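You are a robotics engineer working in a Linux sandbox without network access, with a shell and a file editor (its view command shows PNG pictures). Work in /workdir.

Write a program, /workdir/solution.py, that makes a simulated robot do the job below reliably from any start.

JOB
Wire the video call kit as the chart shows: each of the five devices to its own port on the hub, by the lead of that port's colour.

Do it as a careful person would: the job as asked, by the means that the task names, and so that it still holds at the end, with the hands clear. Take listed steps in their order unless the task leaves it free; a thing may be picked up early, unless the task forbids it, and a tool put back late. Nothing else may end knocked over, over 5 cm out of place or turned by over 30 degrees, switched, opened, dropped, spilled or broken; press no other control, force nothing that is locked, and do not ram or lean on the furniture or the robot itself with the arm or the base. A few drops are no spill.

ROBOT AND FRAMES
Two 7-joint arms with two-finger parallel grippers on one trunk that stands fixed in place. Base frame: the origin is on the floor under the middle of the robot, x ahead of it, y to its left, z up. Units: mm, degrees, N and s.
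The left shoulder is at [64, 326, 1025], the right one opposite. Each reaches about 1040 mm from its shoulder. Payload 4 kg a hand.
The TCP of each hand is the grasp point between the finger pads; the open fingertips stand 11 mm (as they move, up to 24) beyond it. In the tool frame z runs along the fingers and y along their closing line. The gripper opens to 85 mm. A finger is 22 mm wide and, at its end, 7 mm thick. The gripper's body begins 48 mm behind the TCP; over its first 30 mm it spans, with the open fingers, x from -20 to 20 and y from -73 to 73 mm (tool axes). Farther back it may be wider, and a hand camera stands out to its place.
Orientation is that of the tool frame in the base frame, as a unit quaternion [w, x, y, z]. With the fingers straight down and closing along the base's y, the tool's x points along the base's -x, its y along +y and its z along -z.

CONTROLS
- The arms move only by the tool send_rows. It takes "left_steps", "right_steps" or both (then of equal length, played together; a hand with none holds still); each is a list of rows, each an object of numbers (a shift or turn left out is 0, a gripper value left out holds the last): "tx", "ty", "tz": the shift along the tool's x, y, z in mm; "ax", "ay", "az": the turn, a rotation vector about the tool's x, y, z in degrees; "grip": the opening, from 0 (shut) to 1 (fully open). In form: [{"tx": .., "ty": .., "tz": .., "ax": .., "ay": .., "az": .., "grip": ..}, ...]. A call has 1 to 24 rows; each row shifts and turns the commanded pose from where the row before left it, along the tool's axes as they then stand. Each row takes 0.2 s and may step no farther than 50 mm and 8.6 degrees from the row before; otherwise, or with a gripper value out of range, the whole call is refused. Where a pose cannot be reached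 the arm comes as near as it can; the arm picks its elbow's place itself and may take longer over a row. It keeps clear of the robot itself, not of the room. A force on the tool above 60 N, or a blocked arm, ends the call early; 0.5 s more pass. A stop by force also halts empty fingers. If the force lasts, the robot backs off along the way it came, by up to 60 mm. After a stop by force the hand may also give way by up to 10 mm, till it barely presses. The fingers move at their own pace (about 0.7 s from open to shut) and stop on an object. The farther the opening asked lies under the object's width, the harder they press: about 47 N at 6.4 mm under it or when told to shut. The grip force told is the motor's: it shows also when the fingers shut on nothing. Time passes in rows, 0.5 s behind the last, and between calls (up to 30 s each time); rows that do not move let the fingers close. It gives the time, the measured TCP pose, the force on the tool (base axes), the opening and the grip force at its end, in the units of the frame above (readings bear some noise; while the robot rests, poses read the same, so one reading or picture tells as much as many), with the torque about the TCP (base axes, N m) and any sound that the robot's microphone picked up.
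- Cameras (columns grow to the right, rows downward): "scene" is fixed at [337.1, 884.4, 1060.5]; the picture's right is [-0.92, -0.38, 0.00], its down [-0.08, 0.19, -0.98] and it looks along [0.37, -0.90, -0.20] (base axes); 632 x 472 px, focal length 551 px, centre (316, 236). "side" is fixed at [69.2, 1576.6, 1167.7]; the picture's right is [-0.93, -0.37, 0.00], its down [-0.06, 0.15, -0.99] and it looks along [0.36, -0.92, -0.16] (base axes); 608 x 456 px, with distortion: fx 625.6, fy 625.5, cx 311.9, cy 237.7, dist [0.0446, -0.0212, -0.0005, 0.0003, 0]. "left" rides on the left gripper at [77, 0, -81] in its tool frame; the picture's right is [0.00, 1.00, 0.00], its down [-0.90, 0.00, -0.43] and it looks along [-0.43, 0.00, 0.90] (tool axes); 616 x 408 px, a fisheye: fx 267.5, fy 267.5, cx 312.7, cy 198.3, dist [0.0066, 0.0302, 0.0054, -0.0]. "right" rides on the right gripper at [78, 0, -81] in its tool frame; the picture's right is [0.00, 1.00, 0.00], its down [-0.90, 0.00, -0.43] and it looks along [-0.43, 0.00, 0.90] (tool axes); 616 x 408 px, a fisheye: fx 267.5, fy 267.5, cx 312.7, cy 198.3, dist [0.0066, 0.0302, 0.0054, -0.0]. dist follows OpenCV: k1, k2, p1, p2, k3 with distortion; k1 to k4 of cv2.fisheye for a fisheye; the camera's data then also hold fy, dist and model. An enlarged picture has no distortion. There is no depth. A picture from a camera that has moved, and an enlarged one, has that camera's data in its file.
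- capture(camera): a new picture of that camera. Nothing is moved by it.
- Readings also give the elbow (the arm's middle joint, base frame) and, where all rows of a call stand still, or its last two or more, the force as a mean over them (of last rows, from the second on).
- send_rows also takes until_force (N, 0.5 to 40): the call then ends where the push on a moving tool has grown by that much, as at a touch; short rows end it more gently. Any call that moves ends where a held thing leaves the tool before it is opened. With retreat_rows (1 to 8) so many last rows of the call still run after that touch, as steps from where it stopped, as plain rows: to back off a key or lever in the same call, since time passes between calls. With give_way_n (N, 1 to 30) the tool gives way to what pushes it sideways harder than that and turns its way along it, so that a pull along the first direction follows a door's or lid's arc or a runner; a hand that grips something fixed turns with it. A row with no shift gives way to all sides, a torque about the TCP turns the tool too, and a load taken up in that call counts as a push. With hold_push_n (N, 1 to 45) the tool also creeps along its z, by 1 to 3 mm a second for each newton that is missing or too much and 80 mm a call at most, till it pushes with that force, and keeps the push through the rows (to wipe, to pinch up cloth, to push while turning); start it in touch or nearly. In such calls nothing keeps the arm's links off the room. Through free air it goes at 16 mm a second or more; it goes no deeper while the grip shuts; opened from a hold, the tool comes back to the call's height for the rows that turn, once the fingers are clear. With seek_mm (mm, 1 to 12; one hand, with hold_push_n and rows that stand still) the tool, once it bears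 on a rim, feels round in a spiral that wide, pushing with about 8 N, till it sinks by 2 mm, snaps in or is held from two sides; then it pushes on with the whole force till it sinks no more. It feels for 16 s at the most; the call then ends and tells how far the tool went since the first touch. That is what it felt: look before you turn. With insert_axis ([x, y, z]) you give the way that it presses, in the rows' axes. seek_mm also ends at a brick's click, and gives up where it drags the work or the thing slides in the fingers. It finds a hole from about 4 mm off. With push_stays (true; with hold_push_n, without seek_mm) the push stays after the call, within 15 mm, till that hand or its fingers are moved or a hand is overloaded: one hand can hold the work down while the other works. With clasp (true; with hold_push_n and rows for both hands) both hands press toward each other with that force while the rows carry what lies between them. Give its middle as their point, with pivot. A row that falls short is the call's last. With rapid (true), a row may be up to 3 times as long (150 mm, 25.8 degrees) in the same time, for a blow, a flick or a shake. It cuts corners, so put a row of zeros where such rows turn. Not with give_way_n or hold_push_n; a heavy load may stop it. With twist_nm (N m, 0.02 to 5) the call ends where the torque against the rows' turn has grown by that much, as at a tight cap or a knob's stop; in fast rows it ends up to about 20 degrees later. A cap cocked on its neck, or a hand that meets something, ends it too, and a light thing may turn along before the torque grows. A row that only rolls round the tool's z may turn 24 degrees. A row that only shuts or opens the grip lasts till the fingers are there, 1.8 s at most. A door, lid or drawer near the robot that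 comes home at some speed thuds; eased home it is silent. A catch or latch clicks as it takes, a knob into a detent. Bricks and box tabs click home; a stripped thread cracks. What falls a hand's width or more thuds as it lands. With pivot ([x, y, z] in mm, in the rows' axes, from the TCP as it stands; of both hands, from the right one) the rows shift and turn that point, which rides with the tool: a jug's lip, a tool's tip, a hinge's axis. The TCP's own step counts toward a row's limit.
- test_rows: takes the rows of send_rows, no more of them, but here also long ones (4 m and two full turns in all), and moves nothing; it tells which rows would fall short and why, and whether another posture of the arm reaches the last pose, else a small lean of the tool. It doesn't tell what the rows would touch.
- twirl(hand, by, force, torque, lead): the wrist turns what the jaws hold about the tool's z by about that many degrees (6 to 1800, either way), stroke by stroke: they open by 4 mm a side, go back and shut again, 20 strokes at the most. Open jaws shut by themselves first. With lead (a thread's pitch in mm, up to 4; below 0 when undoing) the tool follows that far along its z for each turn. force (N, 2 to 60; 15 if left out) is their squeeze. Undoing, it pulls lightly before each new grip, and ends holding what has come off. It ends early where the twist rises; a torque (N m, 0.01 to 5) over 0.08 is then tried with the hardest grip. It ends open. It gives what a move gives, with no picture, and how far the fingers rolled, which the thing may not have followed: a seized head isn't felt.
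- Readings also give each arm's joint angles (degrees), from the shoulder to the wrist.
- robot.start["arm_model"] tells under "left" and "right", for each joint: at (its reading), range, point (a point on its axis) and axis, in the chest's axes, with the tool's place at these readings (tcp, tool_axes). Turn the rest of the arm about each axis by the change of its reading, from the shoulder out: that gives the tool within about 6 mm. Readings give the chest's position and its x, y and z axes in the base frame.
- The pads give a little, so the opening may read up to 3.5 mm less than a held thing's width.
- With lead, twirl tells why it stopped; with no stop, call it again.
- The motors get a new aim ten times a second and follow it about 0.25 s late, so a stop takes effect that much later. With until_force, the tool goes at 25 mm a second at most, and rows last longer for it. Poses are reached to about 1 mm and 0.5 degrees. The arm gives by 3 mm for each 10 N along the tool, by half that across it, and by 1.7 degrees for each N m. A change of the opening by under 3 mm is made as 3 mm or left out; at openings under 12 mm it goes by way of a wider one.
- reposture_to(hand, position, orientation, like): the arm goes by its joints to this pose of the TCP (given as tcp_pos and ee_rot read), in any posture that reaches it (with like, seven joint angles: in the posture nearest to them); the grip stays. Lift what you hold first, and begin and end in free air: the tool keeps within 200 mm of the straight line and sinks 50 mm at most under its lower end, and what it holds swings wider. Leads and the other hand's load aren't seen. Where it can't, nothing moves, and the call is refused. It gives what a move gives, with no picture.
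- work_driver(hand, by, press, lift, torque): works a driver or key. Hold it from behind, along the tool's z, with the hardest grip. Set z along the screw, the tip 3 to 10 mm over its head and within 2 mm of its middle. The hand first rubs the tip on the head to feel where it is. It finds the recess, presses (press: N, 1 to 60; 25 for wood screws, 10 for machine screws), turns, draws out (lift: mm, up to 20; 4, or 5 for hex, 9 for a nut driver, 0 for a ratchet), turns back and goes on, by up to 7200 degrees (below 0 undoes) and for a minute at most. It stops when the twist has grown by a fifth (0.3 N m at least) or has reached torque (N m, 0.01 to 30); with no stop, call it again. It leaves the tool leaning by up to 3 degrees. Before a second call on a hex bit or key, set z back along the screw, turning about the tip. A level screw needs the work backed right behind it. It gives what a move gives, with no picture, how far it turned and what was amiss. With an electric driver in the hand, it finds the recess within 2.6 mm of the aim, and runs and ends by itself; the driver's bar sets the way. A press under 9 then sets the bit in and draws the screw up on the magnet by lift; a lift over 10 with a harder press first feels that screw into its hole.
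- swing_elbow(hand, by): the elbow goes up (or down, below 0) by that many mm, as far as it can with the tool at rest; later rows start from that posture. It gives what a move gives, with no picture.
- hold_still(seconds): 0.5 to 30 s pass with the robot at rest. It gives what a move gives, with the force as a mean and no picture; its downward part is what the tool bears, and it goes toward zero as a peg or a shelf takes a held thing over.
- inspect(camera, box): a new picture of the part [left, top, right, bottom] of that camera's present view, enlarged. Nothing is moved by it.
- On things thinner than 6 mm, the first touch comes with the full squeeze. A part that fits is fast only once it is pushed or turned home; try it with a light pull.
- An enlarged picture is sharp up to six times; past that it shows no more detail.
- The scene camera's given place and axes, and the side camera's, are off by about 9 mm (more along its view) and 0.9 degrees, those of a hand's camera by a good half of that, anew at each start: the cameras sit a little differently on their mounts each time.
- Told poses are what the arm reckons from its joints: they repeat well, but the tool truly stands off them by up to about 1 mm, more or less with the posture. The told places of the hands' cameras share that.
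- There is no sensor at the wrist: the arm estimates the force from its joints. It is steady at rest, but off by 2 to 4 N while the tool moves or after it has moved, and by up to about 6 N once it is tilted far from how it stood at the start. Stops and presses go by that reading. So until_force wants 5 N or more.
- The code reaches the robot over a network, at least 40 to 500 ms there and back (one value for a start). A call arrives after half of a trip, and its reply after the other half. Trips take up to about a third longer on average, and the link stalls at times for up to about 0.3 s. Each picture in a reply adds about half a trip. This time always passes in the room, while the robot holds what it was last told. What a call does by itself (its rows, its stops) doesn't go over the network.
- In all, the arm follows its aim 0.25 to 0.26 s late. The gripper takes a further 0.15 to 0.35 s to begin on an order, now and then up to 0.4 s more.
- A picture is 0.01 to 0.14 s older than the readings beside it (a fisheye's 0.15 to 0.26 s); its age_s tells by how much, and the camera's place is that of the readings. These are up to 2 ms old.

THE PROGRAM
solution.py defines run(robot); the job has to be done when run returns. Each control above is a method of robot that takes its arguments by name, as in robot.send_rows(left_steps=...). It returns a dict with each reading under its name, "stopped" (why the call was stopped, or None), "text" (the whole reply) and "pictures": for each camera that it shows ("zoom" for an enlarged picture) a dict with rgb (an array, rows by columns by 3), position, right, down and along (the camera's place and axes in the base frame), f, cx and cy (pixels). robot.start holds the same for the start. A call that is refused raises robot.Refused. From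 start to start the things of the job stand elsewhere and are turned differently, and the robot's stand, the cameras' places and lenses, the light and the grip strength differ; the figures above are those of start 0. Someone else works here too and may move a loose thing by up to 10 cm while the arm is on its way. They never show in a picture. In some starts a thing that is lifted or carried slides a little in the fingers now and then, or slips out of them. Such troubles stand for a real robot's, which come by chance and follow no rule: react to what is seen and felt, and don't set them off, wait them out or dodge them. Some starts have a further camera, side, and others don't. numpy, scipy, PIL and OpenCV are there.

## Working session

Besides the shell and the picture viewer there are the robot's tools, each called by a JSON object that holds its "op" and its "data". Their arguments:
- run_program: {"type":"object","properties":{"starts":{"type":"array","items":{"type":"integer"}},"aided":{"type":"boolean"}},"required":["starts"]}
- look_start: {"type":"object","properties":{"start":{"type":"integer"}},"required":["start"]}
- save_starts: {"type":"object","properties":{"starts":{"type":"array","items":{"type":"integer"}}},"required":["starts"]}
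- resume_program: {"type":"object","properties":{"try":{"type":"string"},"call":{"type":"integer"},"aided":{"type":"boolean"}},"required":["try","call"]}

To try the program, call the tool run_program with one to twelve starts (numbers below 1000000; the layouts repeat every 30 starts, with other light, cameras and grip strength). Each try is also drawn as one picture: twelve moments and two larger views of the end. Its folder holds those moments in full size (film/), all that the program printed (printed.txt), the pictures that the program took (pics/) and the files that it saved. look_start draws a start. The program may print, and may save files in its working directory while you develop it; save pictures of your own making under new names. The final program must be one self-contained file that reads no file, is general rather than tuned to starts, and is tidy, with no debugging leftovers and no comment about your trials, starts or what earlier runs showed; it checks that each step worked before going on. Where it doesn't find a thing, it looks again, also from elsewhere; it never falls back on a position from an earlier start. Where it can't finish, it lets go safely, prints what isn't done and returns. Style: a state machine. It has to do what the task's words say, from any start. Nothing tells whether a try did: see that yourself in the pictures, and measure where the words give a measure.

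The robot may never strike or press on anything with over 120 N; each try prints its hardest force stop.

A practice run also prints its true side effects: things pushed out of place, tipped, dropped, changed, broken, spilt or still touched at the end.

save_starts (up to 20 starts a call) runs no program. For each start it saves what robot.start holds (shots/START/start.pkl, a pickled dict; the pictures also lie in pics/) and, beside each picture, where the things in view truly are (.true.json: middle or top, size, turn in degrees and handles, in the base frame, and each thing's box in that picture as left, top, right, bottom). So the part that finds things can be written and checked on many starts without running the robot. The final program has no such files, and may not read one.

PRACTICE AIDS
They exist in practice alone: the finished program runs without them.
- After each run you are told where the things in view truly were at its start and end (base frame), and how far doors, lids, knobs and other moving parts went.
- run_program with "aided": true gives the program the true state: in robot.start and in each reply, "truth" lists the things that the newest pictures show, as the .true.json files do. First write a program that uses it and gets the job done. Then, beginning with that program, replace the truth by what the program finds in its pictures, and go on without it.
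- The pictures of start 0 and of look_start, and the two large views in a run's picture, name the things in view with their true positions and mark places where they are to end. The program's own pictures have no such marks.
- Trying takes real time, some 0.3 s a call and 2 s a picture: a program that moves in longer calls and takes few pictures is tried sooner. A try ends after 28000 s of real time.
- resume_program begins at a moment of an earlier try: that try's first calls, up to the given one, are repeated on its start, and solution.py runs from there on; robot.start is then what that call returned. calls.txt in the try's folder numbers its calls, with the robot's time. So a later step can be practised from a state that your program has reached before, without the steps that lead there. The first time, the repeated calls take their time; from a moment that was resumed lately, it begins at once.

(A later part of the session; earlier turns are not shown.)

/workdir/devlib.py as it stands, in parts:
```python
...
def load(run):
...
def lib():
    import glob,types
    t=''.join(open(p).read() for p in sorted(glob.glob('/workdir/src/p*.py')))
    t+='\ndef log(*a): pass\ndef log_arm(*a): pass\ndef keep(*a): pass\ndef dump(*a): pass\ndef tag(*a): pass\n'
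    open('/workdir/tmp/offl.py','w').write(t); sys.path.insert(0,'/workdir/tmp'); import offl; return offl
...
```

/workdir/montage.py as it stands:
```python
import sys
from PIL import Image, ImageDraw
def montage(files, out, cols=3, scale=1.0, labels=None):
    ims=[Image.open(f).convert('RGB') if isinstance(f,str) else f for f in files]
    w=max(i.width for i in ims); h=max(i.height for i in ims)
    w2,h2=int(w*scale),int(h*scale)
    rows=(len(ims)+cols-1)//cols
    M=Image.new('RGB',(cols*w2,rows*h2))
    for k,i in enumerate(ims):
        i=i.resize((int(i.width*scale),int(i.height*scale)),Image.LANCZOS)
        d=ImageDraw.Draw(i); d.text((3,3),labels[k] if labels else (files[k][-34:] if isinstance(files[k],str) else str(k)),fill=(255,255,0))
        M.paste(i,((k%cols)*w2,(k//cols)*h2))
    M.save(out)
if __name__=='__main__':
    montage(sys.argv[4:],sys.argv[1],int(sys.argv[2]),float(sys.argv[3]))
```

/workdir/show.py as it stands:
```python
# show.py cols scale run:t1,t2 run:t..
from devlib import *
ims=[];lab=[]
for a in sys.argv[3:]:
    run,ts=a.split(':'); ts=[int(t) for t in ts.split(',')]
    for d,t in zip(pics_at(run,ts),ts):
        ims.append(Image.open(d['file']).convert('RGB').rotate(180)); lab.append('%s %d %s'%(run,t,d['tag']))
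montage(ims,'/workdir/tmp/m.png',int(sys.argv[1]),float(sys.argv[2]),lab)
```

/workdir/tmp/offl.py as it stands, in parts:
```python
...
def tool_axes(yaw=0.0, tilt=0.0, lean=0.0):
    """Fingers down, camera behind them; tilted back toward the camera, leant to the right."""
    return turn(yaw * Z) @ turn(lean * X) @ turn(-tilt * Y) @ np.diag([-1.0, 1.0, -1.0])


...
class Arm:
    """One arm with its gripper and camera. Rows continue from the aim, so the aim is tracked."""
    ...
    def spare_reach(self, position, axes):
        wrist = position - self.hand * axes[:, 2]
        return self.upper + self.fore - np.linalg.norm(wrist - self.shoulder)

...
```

View /workdir/tmp/m.png

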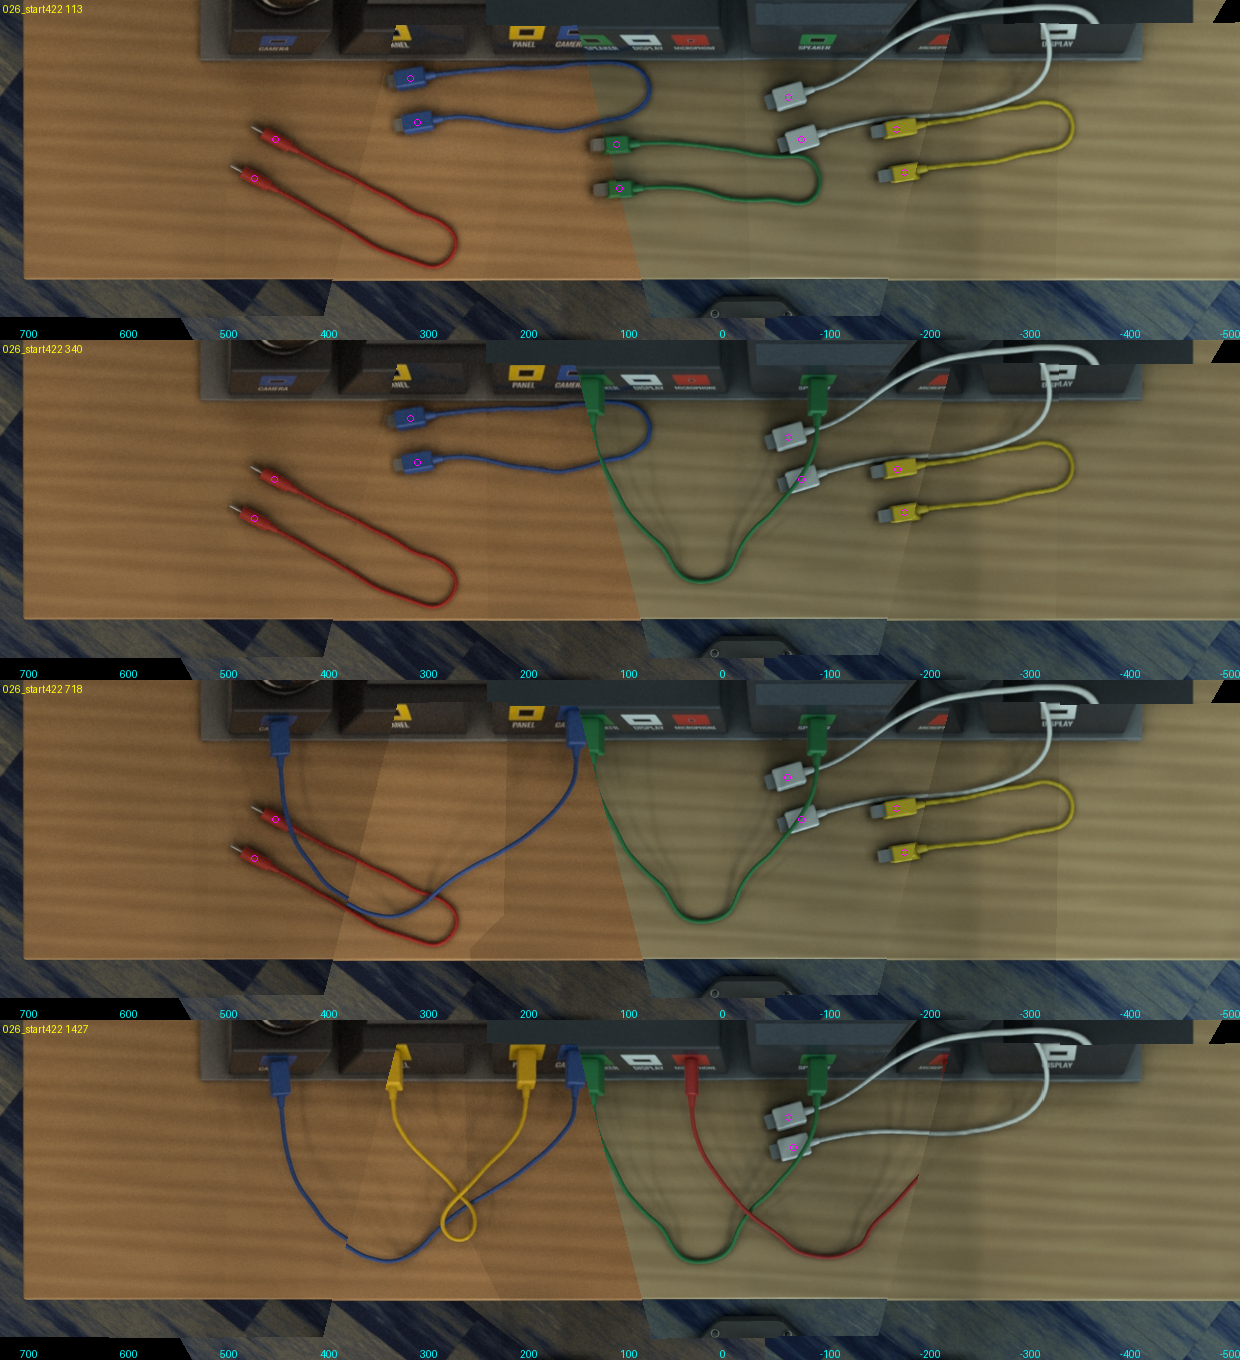

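```bash
cd /workdir && W=150 ./dl 026_start422 723 760 | grep -E "close|grip|touch|width"; for a in "026_start429 842 880" "026_start432 841 890" "026_start432 1391 1560"; do echo $a; W=160 ./dl $a | grep -vE "jump|SURVEY|== (LOOK|CHOOSE)" | grep -A30 close | grep -vE "rows [1-5] "; done; ./py show.py 4 0.55 026_start422:733,1440,1500 026_start429:852,861 026_start432:851,862,1412
```

```text
 732 close flat [623 -82 748] yaw 106 pitch -0 roll -0 [[1.0, 0.98], [0.58, 0.49]]
 732 grip 26 [-9 0 32] tilt 25 lean -13 cost 35.5
 738 touch True short -1.0
 741 width 0.0
026_start429 842 880
 851 close flat [643 318 746] yaw 96 pitch -1 roll -2 [[1.0, 1], [0.93, 0.91]]
 851 grip 22 [-2 0 22] tilt 8 lean -7 cost 8.0
 851 == GRASP
 855  rows 12 u6 l [642 313 767] F [-0 0 3] w 22 J [-20 66 -56 81 69 67 32] STOP12 as much as was asked; the commanded pose now lies on the row's line, as far a
 855 touch True short -0.8
 857 width 17.7
 858 held blue [1.0, -0.2, 0.0, -0.0, 0.0, 0] tip [1 0 -0] score 1.00 w 17.7
 858 == CARRY
 866  rows 24 u16 l [632 299 858] F [0 0 -0] w 0 J [-21 58 -61 80 62 74 36] stopped in row 8 (left hand): the held thing left the tool; the commanded pose is no
 866 LOST
 868  rows 6 l [599 285 1040] F [0 0 1] w 40 J [-20 44 -68 68 50 92 44] 
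026_start432 841 890
 858 close round [648 563 745] yaw 118 pitch -0 roll -1 [[1.0, 0.99]]
 858 grip 24 [-1 0 24] tilt 4 lean -14 cost 9.7
 858 == GRASP
 861  rows 12 u6 l [644 557 768] F [1 0 -2] w 24 J [-45 66 -56 83 -105 -58 -135] STOP12 as much as was asked; the commanded pose now lies on the row's line, as 
 861 touch True short -1.3
 863 width 10.9
 864 held red [1.3, 0.2, 0.0, -0.1, 0.0, 0] tip [1 0 -0] score 1.00 w 10.9
 864 == CARRY
 866  rows 24 u16 l [642 555 774] F [3 0 0] w 0 J [-45 65 -56 83 -106 -58 -135] stopped in row 1 (left hand): the held thing left the tool; the commanded pose i
 866 LOST
 869  rows 8 l [599 538 1040] F [1 -0 -0] w 40 J [-51 44 -71 72 -126 -82 -119] 
026_start432 1391 1560
 1403 close round [652 563 747] yaw 112 pitch 0 roll 2 [[1.0, 1]]
 1403 grip 24 [-1 0 25] tilt 11 lean -14 cost 9.1
 1403 == GRASP
 1408  rows 12 u6 l [648 556 769] F [3 1 -1] w 24 J [-41 64 -52 84 -101 -58 -135] STOP12 as much as was asked; the commanded pose now lies on the row's line, as
 1408 touch True short -1.6
 1410 width 10.9
 1411 held red [3.2, 0.6, -0.0, -0.2, 0.0, 2] tip [3 2 -0] score 1.00 w 10.9
 1411 == CARRY
 1425  rows 24 u16 l [625 532 899] F [2 1 -2] w 0 J [-45 50 -60 93 -104 -62 -130] stopped in row 11 (left hand): the held thing left the tool; the commanded pos
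 1425 LOST
 1476 close round [658 579 747] yaw 95 pitch 0 roll 3 [[1.0, 1]]
 1476 grip 24 [-1 0 25] tilt 11 lean -14 cost 13.6
 1476 == GRASP
 1479  rows 12 u6 l [652 574 769] F [1 1 -0] w 24 J [-46 64 -52 86 -102 -50 -115] STOP12 as much as was asked; the commanded pose now lies on the row's line, as
 1479 touch True short -1.8
 1482 width 11.6
 1483 held red [1.2, 0.4, -0.0, -0.1, 0.0, 1] tip [1 0 -0] score 1.00 w 11.6
 1483 == CARRY
 1508  rows 24 u16 l [612 563 1090] F [1 -0 -2] w 11 J [-77 33 -80 104 -102 -37 -82] 
 1525  rows 15 u16 l [599 573 1297] F [2 -0 -4] w 11 J [-94 50 -116 91 -112 -42 -21] 
 1547  rows 24 u16 l [598 241 1297] F [0 0 -2] w 11 J [-94 11 -122 103 -109 -32 -69] 
```

View /workdir/tmp/m.png

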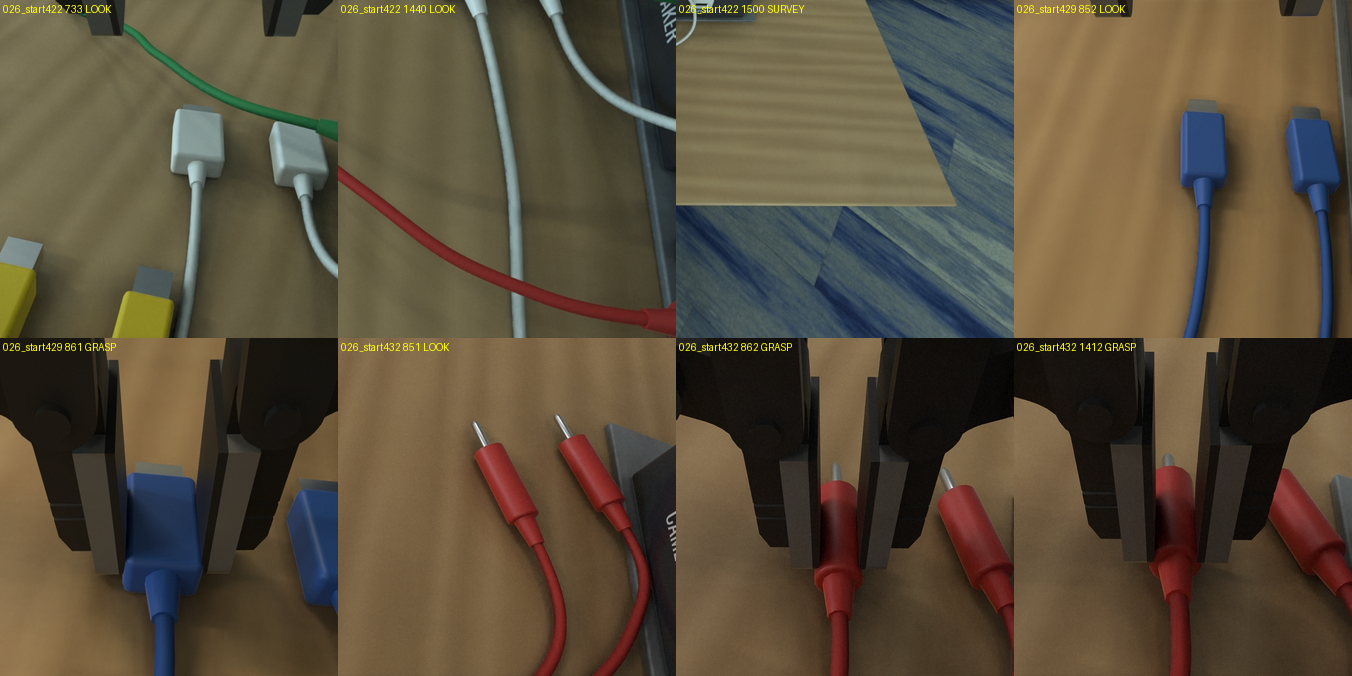

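```bash
cd /workdir && for a in "026_start420 1077 1219" "026_start423 1125 1390" "026_start423 1615 1900" "026_start443 1497 1785"; do echo $a; W=150 ./lg $a | grep -E "grip |width|held|gauge|ENTER|PRESS |SEAT|UNW" | grep -v "== " | cut -c1-125; done; ./py - <<'EOF'
from devlib import *
S=lib(); st=pickle.load(open('shots/0/start.pkl','rb')); L,R=[S.Arm(None,n,st) for n in('left','right')]
print(R.upper,R.fore,R.hand)
for y in(198,248,298):
    print(y,[(t,l,round(R.spare_reach(np.array([705-15+30-16*np.sin(np.radians(t))-13,y,782+16.]),S.tool_axes(0,t,l)))) for t in(15,25,33) for l in(0,14,-14)])
EOF
```

```text
026_start420 1077 1219
 1077 plan wire l red round [551. 312.] -> 21 [] grip 0.1 cost 6.8
 1087 grip 24 [-1.9 -0. 26.1] tilt 15 lean -14 cost 5.4
 1094 width 11.5
 1095 held red [1.0, 0.2, 0.0, -0.0, -0.0, 0.4] tip [1. 0.4 0. ] score 1.00 w 11.5
 1137 held red [0.6, -0.0, 0.4, -0.1, -0.0, 0.4] tip [0.6 0.2 0.4] score 1.00 w 11.5
 1153 gauge red short 0.9 hole [0.0, 0.35, 0.15] tip [-0.9 -0.1 0.8] turn [ 0. -0.6 0.1] score 1.00
 1163 ENTER red 0 depth 4.8 off [-0.3 -0.7] [ 0.5 -0.1 -2.1]
 1166 PRESS red 0 depth 5.0 off [-0.4 -1.1] askew [-0.1 -0.6 0.1] [-8.7 2. 1.6] 
 1171 PRESS red 1 depth 9.6 off [-0.9 -0.6] askew [ 0.1 0. -0. ] [-8.7 3. 2.8] 
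 1176 PRESS red 2 depth 20.9 off [1.4 6. ] askew [3. 0.6 2.1] [0.6 0.3 0.1] 
 1219 plan replug l red round [684. 21.] -> 21 [] grip 0.1 cost -57.0
026_start423 1125 1390
 1125 plan wire l red round [632. 584.] -> 72 [array([ 620., -213.])] grip 0.1 cost 15.5
 1140 grip 24 [-1.9 0. 21.3] tilt 15 lean -0 cost 0.1
 1147 width 12.0
 1147 held red [1.1, 0.8, 0.0, -0.1, -0.0, 0.0] tip [1.1 0.8 0. ] score 1.00 w 12.0
 1310 held red [0.7, -0.6, 0.2, -0.0, -0.0, 0.0] tip [ 0.7 -0.6 0.2] score 1.00 w 11.6
 1324 gauge red short 1.7 hole [0.0, -0.49, 0.65] tip [-1.7 0.1 0.8] turn [-0. 1.3 -0. ] score 1.00
 1336 ENTER red 0 depth 7.9 off [ 0.2 -0.2] [-1.8 -1.3 -1.5]
 1338 PRESS red 0 depth 8.0 off [ 0.1 -0.2] askew [-1. -0.3 -0.2] [-11.2 0.6 4.4] 
 1343 PRESS red 1 depth 10.5 off [0.1 0.8] askew [-0.7 0. -0.1] [-14.2 1.2 8.6] 
 1346 PRESS red 2 depth 12.4 off [0.3 0.2] askew [-0.6 -0.1 -0.3] [-20.2 1.7 8.2] 
 1349 PRESS red 3 depth 14.8 off [ 0.1 -0.5] askew [-1. -1.3 0.6] [-31.6 2.8 14.5] snap
 1355 SEAT red ([0.92, -0.62, 0.02], 'score 1.00')
 1390 plan wire r red round [ 600. -123.] -> -158 [] grip 7.8 cost -22.0
026_start423 1615 1900
 1615 plan wire r white flat [600. -72.] -> 117 [array([ 580., -294.])] grip 4.1 cost 20.3
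 1631 grip 33 [-1.9 -0. 24.3] tilt 15 lean 7 cost 4.1
 1638 width 21.6
 1639 held white [1.3, -1.2, -0.0, -0.1, 0.0, -0.6] tip [ 1.2 -1.5 -0. ] score 1.00 w 21.6
 1797 held white [0.4, 0.8, 0.1, 2.5, -0.0, 0.2] tip [0.4 0.8 0.1] score 0.96 w 21.2
 1812 gauge white short -0.3 hole None tip [ 0.3 0. -0. ] turn [ 0.5 -0.5 0. ] score 1.00
 1821 ENTER white 0 depth 0.5 off [0.6 0.4] [-1.5 -0.8 -0.5]
 1823 PRESS white 0 depth 0.5 off [0.6 0.2] askew [ 0.3 -1. -0.1] [-10.6 -5.8 2. ] 
 1828 PRESS white 1 depth 1.0 off [0.2 0.1] askew [ 0.6 -0.4 -0.1] [-22.2 -9.9 4. ] 
 1839 held white [0.6, 0.1, 0.1, 1.9, 0.0, -0.2] tip [0.6 0. 0.1] score 0.96 w 21.2
 1855 gauge white short 0.4 hole [0.0, -0.68, 0.31] tip [-0.4 0. -0.1] turn [0.6 0.9 0. ] score 0.92
 1865 ENTER white 1 depth 1.8 off [ 0.3 -0.2] [-1.5 0.9 -0.8]
 1867 PRESS white 0 depth 1.8 off [ 0.4 -0.2] askew [ 0.2 -0.6 0.1] [-10.1 -2.9 3.1] 
 1872 PRESS white 1 depth 3.2 off [-0.1 -0.2] askew [ 0.6 -0.6 0. ] [-19.4 -9.9 4.8] 
 1877 PRESS white 2 depth 5.3 off [-0.3 -1.1] askew [ 0.2 -0.5 -0. ] [-22.1 -11.9 7.6] 
 1881 PRESS white 3 depth 6.5 off [-0.1 -3.1] askew [ 0.5 -0.2 0.1] [-27.8 -12.2 5.9] 
 1887 PRESS white 4 depth 10.1 off [-0. -2.9] askew [-0.3 -0.2 -0.2] [-31.6 -11.6 6.5] snap
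 1893 SEAT white ([-0.82, -0.78, 0.05], 'score 0.92')
026_start443 1497 1785
 1497 plan wire r white flat [596. 68.] -> 166 [array([ 580., -244.])] grip 4.3 cost 20.7
 1514 grip 26 [-1.8 -0. 23.4] tilt 25 lean 0 cost 20.2
 1537 width 21.1
 1538 held white [1.3, -0.3, 0.0, -0.8, -0.0, 0.6] tip [ 1.3 -0.1 0. ] score 1.00 w 21.1
 1714 held white [-3.2, 0.1, -0.3, 0.8, -0.0, -0.8] tip [-3.2 -0.3 -0.3] score 0.81 w 20.7
 1728 gauge white short -0.1 hole [0.0, -0.43, -0.25] tip [ 0.1 -0. 0. ] turn [ 0.1 -0.2 -0.1] score 1.00
 1737 ENTER white 0 depth 1.0 off [0.5 0. ] [-0.1 0.7 1.4]
 1739 PRESS white 0 depth 1.0 off [ 0.5 -0. ] askew [ 0.2 -0.3 -0.2] [-7.5 -1.4 4. ] 
 1740 PRESS white 1 depth 1.3 off [ 0.5 -0. ] askew [ 0.1 -1.8 -0.5] [-10.8 -2.8 3.9] 
 1745 PRESS white 2 depth 6.2 off [-0.6 -0.4] askew [1.2 1.2 2.2] [-28.2 -11.3 7.5] 
 1752 PRESS white 3 depth 10.3 off [ 0.1 -0.8] askew [-3.4 0.6 -1. ] [-32.6 -8.8 8. ] snap
 1757 SEAT white ([-0.84, -0.57, 0.06], 'score 0.93')
 1785 plan wire r white flat [ 549. -191.] -> -236 [] grip 0.1 cost -29.9
420.72178903860026 314.44570645975386 309.5005886189649
198 [(15, 0, -40), (15, 14, 8), (15, -14, -90), (25, 0, 0), (25, 14, 47), (25, -14, -50), (33, 0, 28), (33, 14, 74), (33, -14, -20)]
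248 [(15, 0, -75), (15, 14, -24), (15, -14, -127), (25, 0, -37), (25, 14, 13), (25, -14, -89), (33, 0, -10), (33, 14, 38), (33, -14, -60)]
298 [(15, 0, -111), (15, 14, -58), (15, -14, -165), (25, 0, -75), (25, 14, -23), (25, -14, -128), (33, 0, -50), (33, 14, 0), (33, -14, -101)]
```

```bash
cd /workdir && ls && ls src && wc src/p*.py && cat src/p1_base.py
```

```text
ba0.py
build.py
devlib.py
dl
edit.py
geo0.py
kin0.py
kin1.py
lastlog.sh
lg
lib0.py
lib1.py
meas0.py
mkresume.py
montage.py
mv.py
pics
ports0.py
py
runs
scene.py
shots
show.py
solution.py
src
src_old1
st1.py
st2.py
st3.py
start0
tmp
dev.py
p1_base.py
p2_kit.py
p3_vision.py
p4_plan.py
p5_job.py
x_collect.py
x_elbow.py
x_film.py
x_inject.py
x_onside.py
x_probe.py
x_resume.py
x_rise.py
x_seek.py
x_side.py
  344  1753 15512 src/p1_base.py
  200  1221  9761 src/p2_kit.py
  297  1751 14489 src/p3_vision.py
  392  2732 20942 src/p4_plan.py
  493  2770 25152 src/p5_job.py
 1726 10227 85856 total
"""Wire a video call kit: every lead joins the two ports that bear its colour.

Lengths are in mm and angles in degrees, in the base frame. A plug's frame has its origin in the
middle of the body, x toward the nose and z up. The ports stand in a row and face the robot.
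"""
from collections import Counter, namedtuple
from enum import Enum, auto
from functools import lru_cache, partial
from itertools import product

import cv2
import numpy as np
from scipy.optimize import least_squares
from scipy.spatial.transform import Rotation

Shape = namedtuple("Shape", "colour kind width height nose nose_width")
SHAPES = {shape.colour: shape for shape in (
    Shape("red", "round", 12, 12, 14, 3.5),
    Shape("green", "flat", 16, 14, 13, 11.7),
    Shape("blue", "flat", 17, 11, 9, 12),
    Shape("yellow", "flat", 16, 14, 13, 11.7),
    Shape("white", "flat", 21, 12, 9, 14),
)}
COLOURS = list(SHAPES)
BODY, RELIEF, CORD = 30.0, 10.0, 4.0   # lengths of a plug's body and strain relief; cord diameter
FRAME = np.array([30.0, 22.0])         # the coloured frame round a port
PORT_HEIGHT = 41.8                     # of the ports over the table
KIT_HEIGHT = 135.0                     # of the tallest front among the devices
SLACK = 210.0                          # by which a cord is longer than the way between its ports
FULL_OPENING = 85.0
TIP = 24.0                             # nearly shut fingertips beyond the TCP
X, Y, Z = np.eye(3)


# ---------------------------------------------------------------- geometry

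def unit(v):
    return v / (np.linalg.norm(v, axis=-1, keepdims=True) + 1e-12)


def turn(vector):
    """The rotation matrix of a rotation vector."""
    return Rotation.from_rotvec(vector, degrees=True).as_matrix()


def turn_between(a, b):
    """The rotation vector, in a's axes, that takes a to b."""
    return Rotation.from_matrix(a.T @ b).as_rotvec(degrees=True)


def wrap(angle):
    return (angle + 180) % 360 - 180


def heading(v):
    return np.degrees(np.arctan2(v[1], v[0]))


def tool_axes(yaw=0.0, tilt=0.0, lean=0.0):
    """Fingers down, camera behind them; tilted back toward the camera, leant to the right."""
    return turn(yaw * Z) @ turn(lean * X) @ turn(-tilt * Y) @ np.diag([-1.0, 1.0, -1.0])


def grid(*axes):
    return np.stack(np.meshgrid(*axes, indexing="ij"), -1).reshape(-1, len(axes))


class View:
    """A camera's place and lens, with its picture if it has one."""

    def __init__(self, data):
        self.rgb = data.get("rgb")
        self.position = np.array(data["position"], float)
        u, _, v = np.linalg.svd(np.array([data["right"], data["down"], data["along"]], float).T)
        self.axes = u @ v
        self.focal = data["f"]
        self.centre = np.array([data["cx"], data["cy"]], float)
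        self.fisheye = data["dist"] if data.get("model") == "fisheye" else None
        self.blind = []

    def placed(self, position, axes):
        view = object.__new__(View)
        view.__dict__.update(self.__dict__, position=position, axes=axes)
        return view

    def corrected(self, error):
        """This view, shifted and turned in its own axes by a mounting error."""
        return self.placed(self.position + self.axes @ error[:3], self.axes @ turn(error[3:]))

    def project(self, points):
        c = (points - self.position) @ self.axes
        if self.fisheye is None:
            return self.centre + self.focal * c[..., :2] / np.maximum(c[..., 2:], 1e-3)
        angle = np.arctan2(np.linalg.norm(c[..., :2], axis=-1, keepdims=True), c[..., 2:])
        radius = angle * np.polyval([*self.fisheye[::-1], 1], angle ** 2)
        return self.centre + self.focal * radius * unit(c[..., :2])

    def sees(self, points, margin=0):
        pixels = self.project(points)
        return ((pixels > margin) & (pixels < np.array(self.rgb.shape[1::-1]) - margin)).all(-1)

    def silhouette(self, points):
        return cv2.convexHull(self.project(points).astype(np.float32))

    def within(self, silhouette, points, margin=0.0):
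        return np.array([cv2.pointPolygonTest(silhouette, pixel, True) > -margin
                         for pixel in self.project(points).tolist()], bool)

    def sample(self, image, points):
        """The image's values at a two-dimensional array of points."""
        pixels = np.clip(self.project(points) - 0.5, -9, 9999).astype(np.float32)
        return cv2.remap(image, pixels, None, cv2.INTER_LINEAR)


# ---------------------------------------------------------------- arms

class Arm:
    """One arm with its gripper and camera. Rows continue from the aim, so the aim is tracked."""

    def __init__(self, robot, name, readings):
        self.robot, self.name, self.readings = robot, name, readings
        self.sounds = ""
        self.side = 1 if name == "left" else -1
        self.read_model(readings["arm_model"][name])
        self.aim = self.pose
        position, axes = self.pose
        lens = View(readings["pictures"][name])
        self.mount = lens.placed(axes.T @ (lens.position - position), axes.T @ lens.axes)
        self.mount_error = np.zeros(6)

    def read_model(self, model):
        """Link lengths and joint senses, from the arm stretched out with all joints at zero."""
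        chest = np.array(self.readings["chest axes"]).T
        origin = np.array(self.readings["chest position"])
        points = np.array([*model["point"], model["tcp"]]) @ chest.T + origin
        axes = unit(np.array([*model["axis"], *model["tool_axes"]]) @ chest.T)
        for i, angle in enumerate(model["at"]):
            back = turn(-angle * axes[i])
            points[i + 1:] = (points[i + 1:] - points[i]) @ back.T + points[i]
            axes[i + 1:] = axes[i + 1:] @ back.T
        self.shoulder = np.array([*points[0, :2], points[1, 2]])
        self.upper, self.fore, self.hand = np.diff(points[1::2, 2])
        self.sense = np.ones(7)
        self.sense[::2] = np.sign(axes[:7:2, 2])
        self.zero_axes = axes[7:].T
        self.limits = np.array(model["range"]) + [4, -4]

    @property
    def pose(self):
        w, x, y, z = self.readings[self.name + "_ee_rot"]
        return (np.array(self.readings[self.name + "_tcp_pos"], float),
                Rotation.from_quat([x, y, z, w]).as_matrix())

    @property
    def joints(self):
        return np.array(self.readings[self.name + "_joint angles"])

    @property
    def flipped(self):
        return bool(self.joints[5] < 0)

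    @property
    def force(self):
        return np.array(self.readings[self.name + "_ft_force"])

    @property
    def opening(self):
        return self.readings[self.name + "_grip_width"]

    def note(self, reply):
        self.readings = reply
        self.sounds += str(reply.get("heard", ""))

    def heard(self, sound):
        """Whether this sound came since it was last asked for."""
        came, self.sounds = sound in self.sounds, self.sounds.replace(sound, "")
        return came

    def spare_reach(self, position, axes):
        wrist = position - self.hand * axes[:, 2]
        return self.upper + self.fore - np.linalg.norm(wrist - self.shoulder)

    def posture(self, position, axes, flipped, swivels=(45, 60, 30, 75)):
        """Joint angles for a pose, elbow up and out; None if it is out of reach."""
        if self.spare_reach(position, axes) < 8:
            return None
        wrist = position - self.hand * axes[:, 2] - self.shoulder
        distance, toward = np.linalg.norm(wrist), unit(wrist)
        along = (self.upper ** 2 - self.fore ** 2 + distance ** 2) / (2 * distance)
        up = unit(Z - toward[2] * toward) * np.sqrt(max(self.upper ** 2 - along ** 2, 0))
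        for swivel in swivels:
            elbow = along * toward + turn(-self.side * swivel * toward) @ up
            frame, angles = np.eye(3), []
            for link in (elbow, wrist - elbow, axes[:, 2]):
                v = frame.T @ unit(link)
                angles += [heading(v), np.degrees(np.arccos(np.clip(v[2], -1, 1)))]
                frame = frame @ turn(angles[-2] * Z) @ turn(angles[-1] * Y)
            angles.append(heading((frame.T @ axes @ self.zero_axes.T)[:, 0]))
            if flipped:
                angles[4:] = angles[4] + 180, -angles[5], angles[6] + 180
            angles = wrap(np.array(angles) * self.sense)
            if (angles > self.limits[:, 0]).all() and (angles < self.limits[:, 1]).all():
                return angles
        return None

    def can_follow(self, poses, flipped):
        """Whether the arm reaches all along these poses with its wrist this way round."""
        if any(self.spare_reach(*pose) < 12 for pose in poses):
            return False
        last = None
        for (position, axes), (goal, goal_axes) in zip(poses, poses[1:]):
            rotation = turn_between(axes, goal_axes)
            for share in np.linspace(0, 1, int(np.linalg.norm(rotation) / 25) + 2):
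                angles = self.posture(position + share * (goal - position),
                                      axes @ turn(share * rotation), flipped)
                if angles is None or (last is not None and np.abs(angles - last).max() > 180):
                    return False
                last = angles
        return True

    def arrived(self, within=4.0):
        (position, axes), (aim, aim_axes) = self.pose, self.aim
        return (np.linalg.norm(position - aim) < within
                and np.linalg.norm(turn_between(axes, aim_axes)) < within)

    def reckon(self):
        """In free air, take the pose for the aim if long moves have let them drift apart."""
        if not self.arrived(2):
            self.aim = self.pose

    def jump(self, position, axes, flipped=None):
        """Go through free air by the joints; the wrist stays as it is unless told or forced."""
        for flip in ((self.flipped, not self.flipped) if flipped is None else (flipped,)):
            like = self.posture(position, axes, flip)
            if like is None:
                continue
            x, y, z, w = Rotation.from_matrix(axes).as_quat().tolist()
            try:
                self.note(self.robot.reposture_to(
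                    hand=self.name, position=position.tolist(), orientation=[w, x, y, z],
                    like=like.tolist()))
            except self.robot.Refused as refusal:
                log("refused", self.name, position, refusal)  #DEV
                continue
            self.aim = self.pose if self.readings["stopped"] else (position, axes)
            log_arm("jump", self)  #DEV
            return not self.readings["stopped"] and self.arrived()
        return False

    def send(self, rows, aims, **options):
        """Play rows that lead through these aims. False if they were stopped or fell short.

        A touch leaves the aim on the rows' line; any other stop leaves it where the tool is.
        """
        self.note(self.robot.send_rows(**{self.name + "_steps": rows}, **options))
        stopped = "out of reach" if "out of reach" in self.readings["text"] else self.readings["stopped"]
        if not stopped:
            self.aim = aims[-1]
        elif "row's line" in stopped:
            line = [(a + share * (b - a), axes @ turn(share * turn_between(axes, next_axes)))
                    for (a, axes), (b, next_axes) in zip([self.aim, *aims], aims)
                    for share in np.linspace(0, 1, 20)]
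            self.aim = min(line, key=lambda pose: np.linalg.norm(pose[0] - self.pose[0]))
        else:
            self.aim = self.pose
        log_arm("rows %d %s" % (len(rows), options or ""), self)  #DEV
        if stopped == "out of reach": log("SHORT", [l for l in self.readings["text"].splitlines() if "out of reach" in l])  #DEV
        return not stopped

    def move(self, *poses, step=40.0, opening=None, **options):
        """Move along straight lines through the poses. False if the move was stopped."""
        rows, aims = [], []
        position, axes = self.aim
        for goal, goal_axes in poses:
            shift, rotation = goal - position, turn_between(axes, goal_axes)
            count = int(max(np.linalg.norm(shift) / step, np.linalg.norm(rotation) / 8)) + 1
            for _ in range(count):
                values = (np.r_[axes.T @ shift, rotation] / count).tolist()
                rows.append(dict(zip(("tx", "ty", "tz", "ax", "ay", "az"), values)))
                position, axes = position + shift / count, axes @ turn(rotation / count)
                aims.append((position, axes))
        if opening is not None:
            rows[0]["grip"] = float(opening / FULL_OPENING)
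        return all(self.send(rows[first:first + 24], aims[first:first + 24], **options)
                   for first in range(0, len(rows), 24))

    def settle(self, pose, step=10.0):
        """Move to a pose in free air, and take out what the readings then show to be amiss."""
        self.move(pose, step=step)
        for _ in range(2):
            shift, rotation = pose[0] - self.pose[0], turn_between(self.pose[1], pose[1])
            if np.linalg.norm(shift) > 0.7 or np.linalg.norm(rotation) > 0.7:
                self.move((self.aim[0] + 0.8 * shift, self.aim[1] @ turn(0.8 * rotation)))

    def shift(self, by, **options):
        return self.move((self.aim[0] + by, self.aim[1]), **options)

    def grip(self, opening):
        self.send([{"grip": float(opening / FULL_OPENING)}], [self.aim])
        return self.opening

    def rest(self, seconds=0.5):
        self.note(self.robot.hold_still(seconds=seconds))

    def swing_up(self, height):
        """Raise the tool by turning the whole arm about the shoulder, which needs no other joint."""
        position, axes = self.aim
        way = position - self.shoulder
        angle = np.degrees((height - position[2]) / np.linalg.norm(way))
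        swings = [turn(share * angle * unit(np.cross(way, Z))) for share in np.linspace(0.25, 1, 4)]
        self.move(*((self.shoulder + swing @ way, swing @ axes) for swing in swings))

    def ease_shoulder(self):
        """Lower the elbow a little if the upper arm has rolled nearly to its stop."""
        if abs(self.joints[2]) > self.limits[2, 1] - 3:
            self.note(self.robot.swing_elbow(hand=self.name, by=-15))
            self.aim = self.pose
            log_arm("swing", self)  #DEV

    def camera(self, position, axes):
        """The hand camera as it stands with the tool at this pose."""
        told = self.mount.placed(position + axes @ self.mount.position, axes @ self.mount.axes)
        return told.corrected(self.mount_error)

    def facing(self, target, axes, distance, pitch=0.0):
        """The TCP's place from which the camera sees the target so far ahead of its middle."""
        camera = self.camera(np.zeros(3), axes)
        return target - distance * camera.axes @ turn(-pitch * X)[:, 2] - camera.position

    def zoom(self, points):
        """An enlarged picture of the points, with the camera's place as told; None if unseen."""
        pixels = self.camera(*self.pose).project(points)
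        size = self.mount.rgb.shape[1::-1]
        low, high = np.clip(pixels.min(0), 0, size), np.clip(pixels.max(0), 0, size)
        if min(high - low) < 12:
            return None
        box = [int(v) for v in (*low, *np.ceil(high))]
        reply = self.robot.inspect(camera=self.name, box=box)
        keep(self, reply)  #DEV
        return View(reply["pictures"]["zoom"])

    def look(self, points):
        view = self.zoom(points)
        return view and view.corrected(self.mount_error)
```

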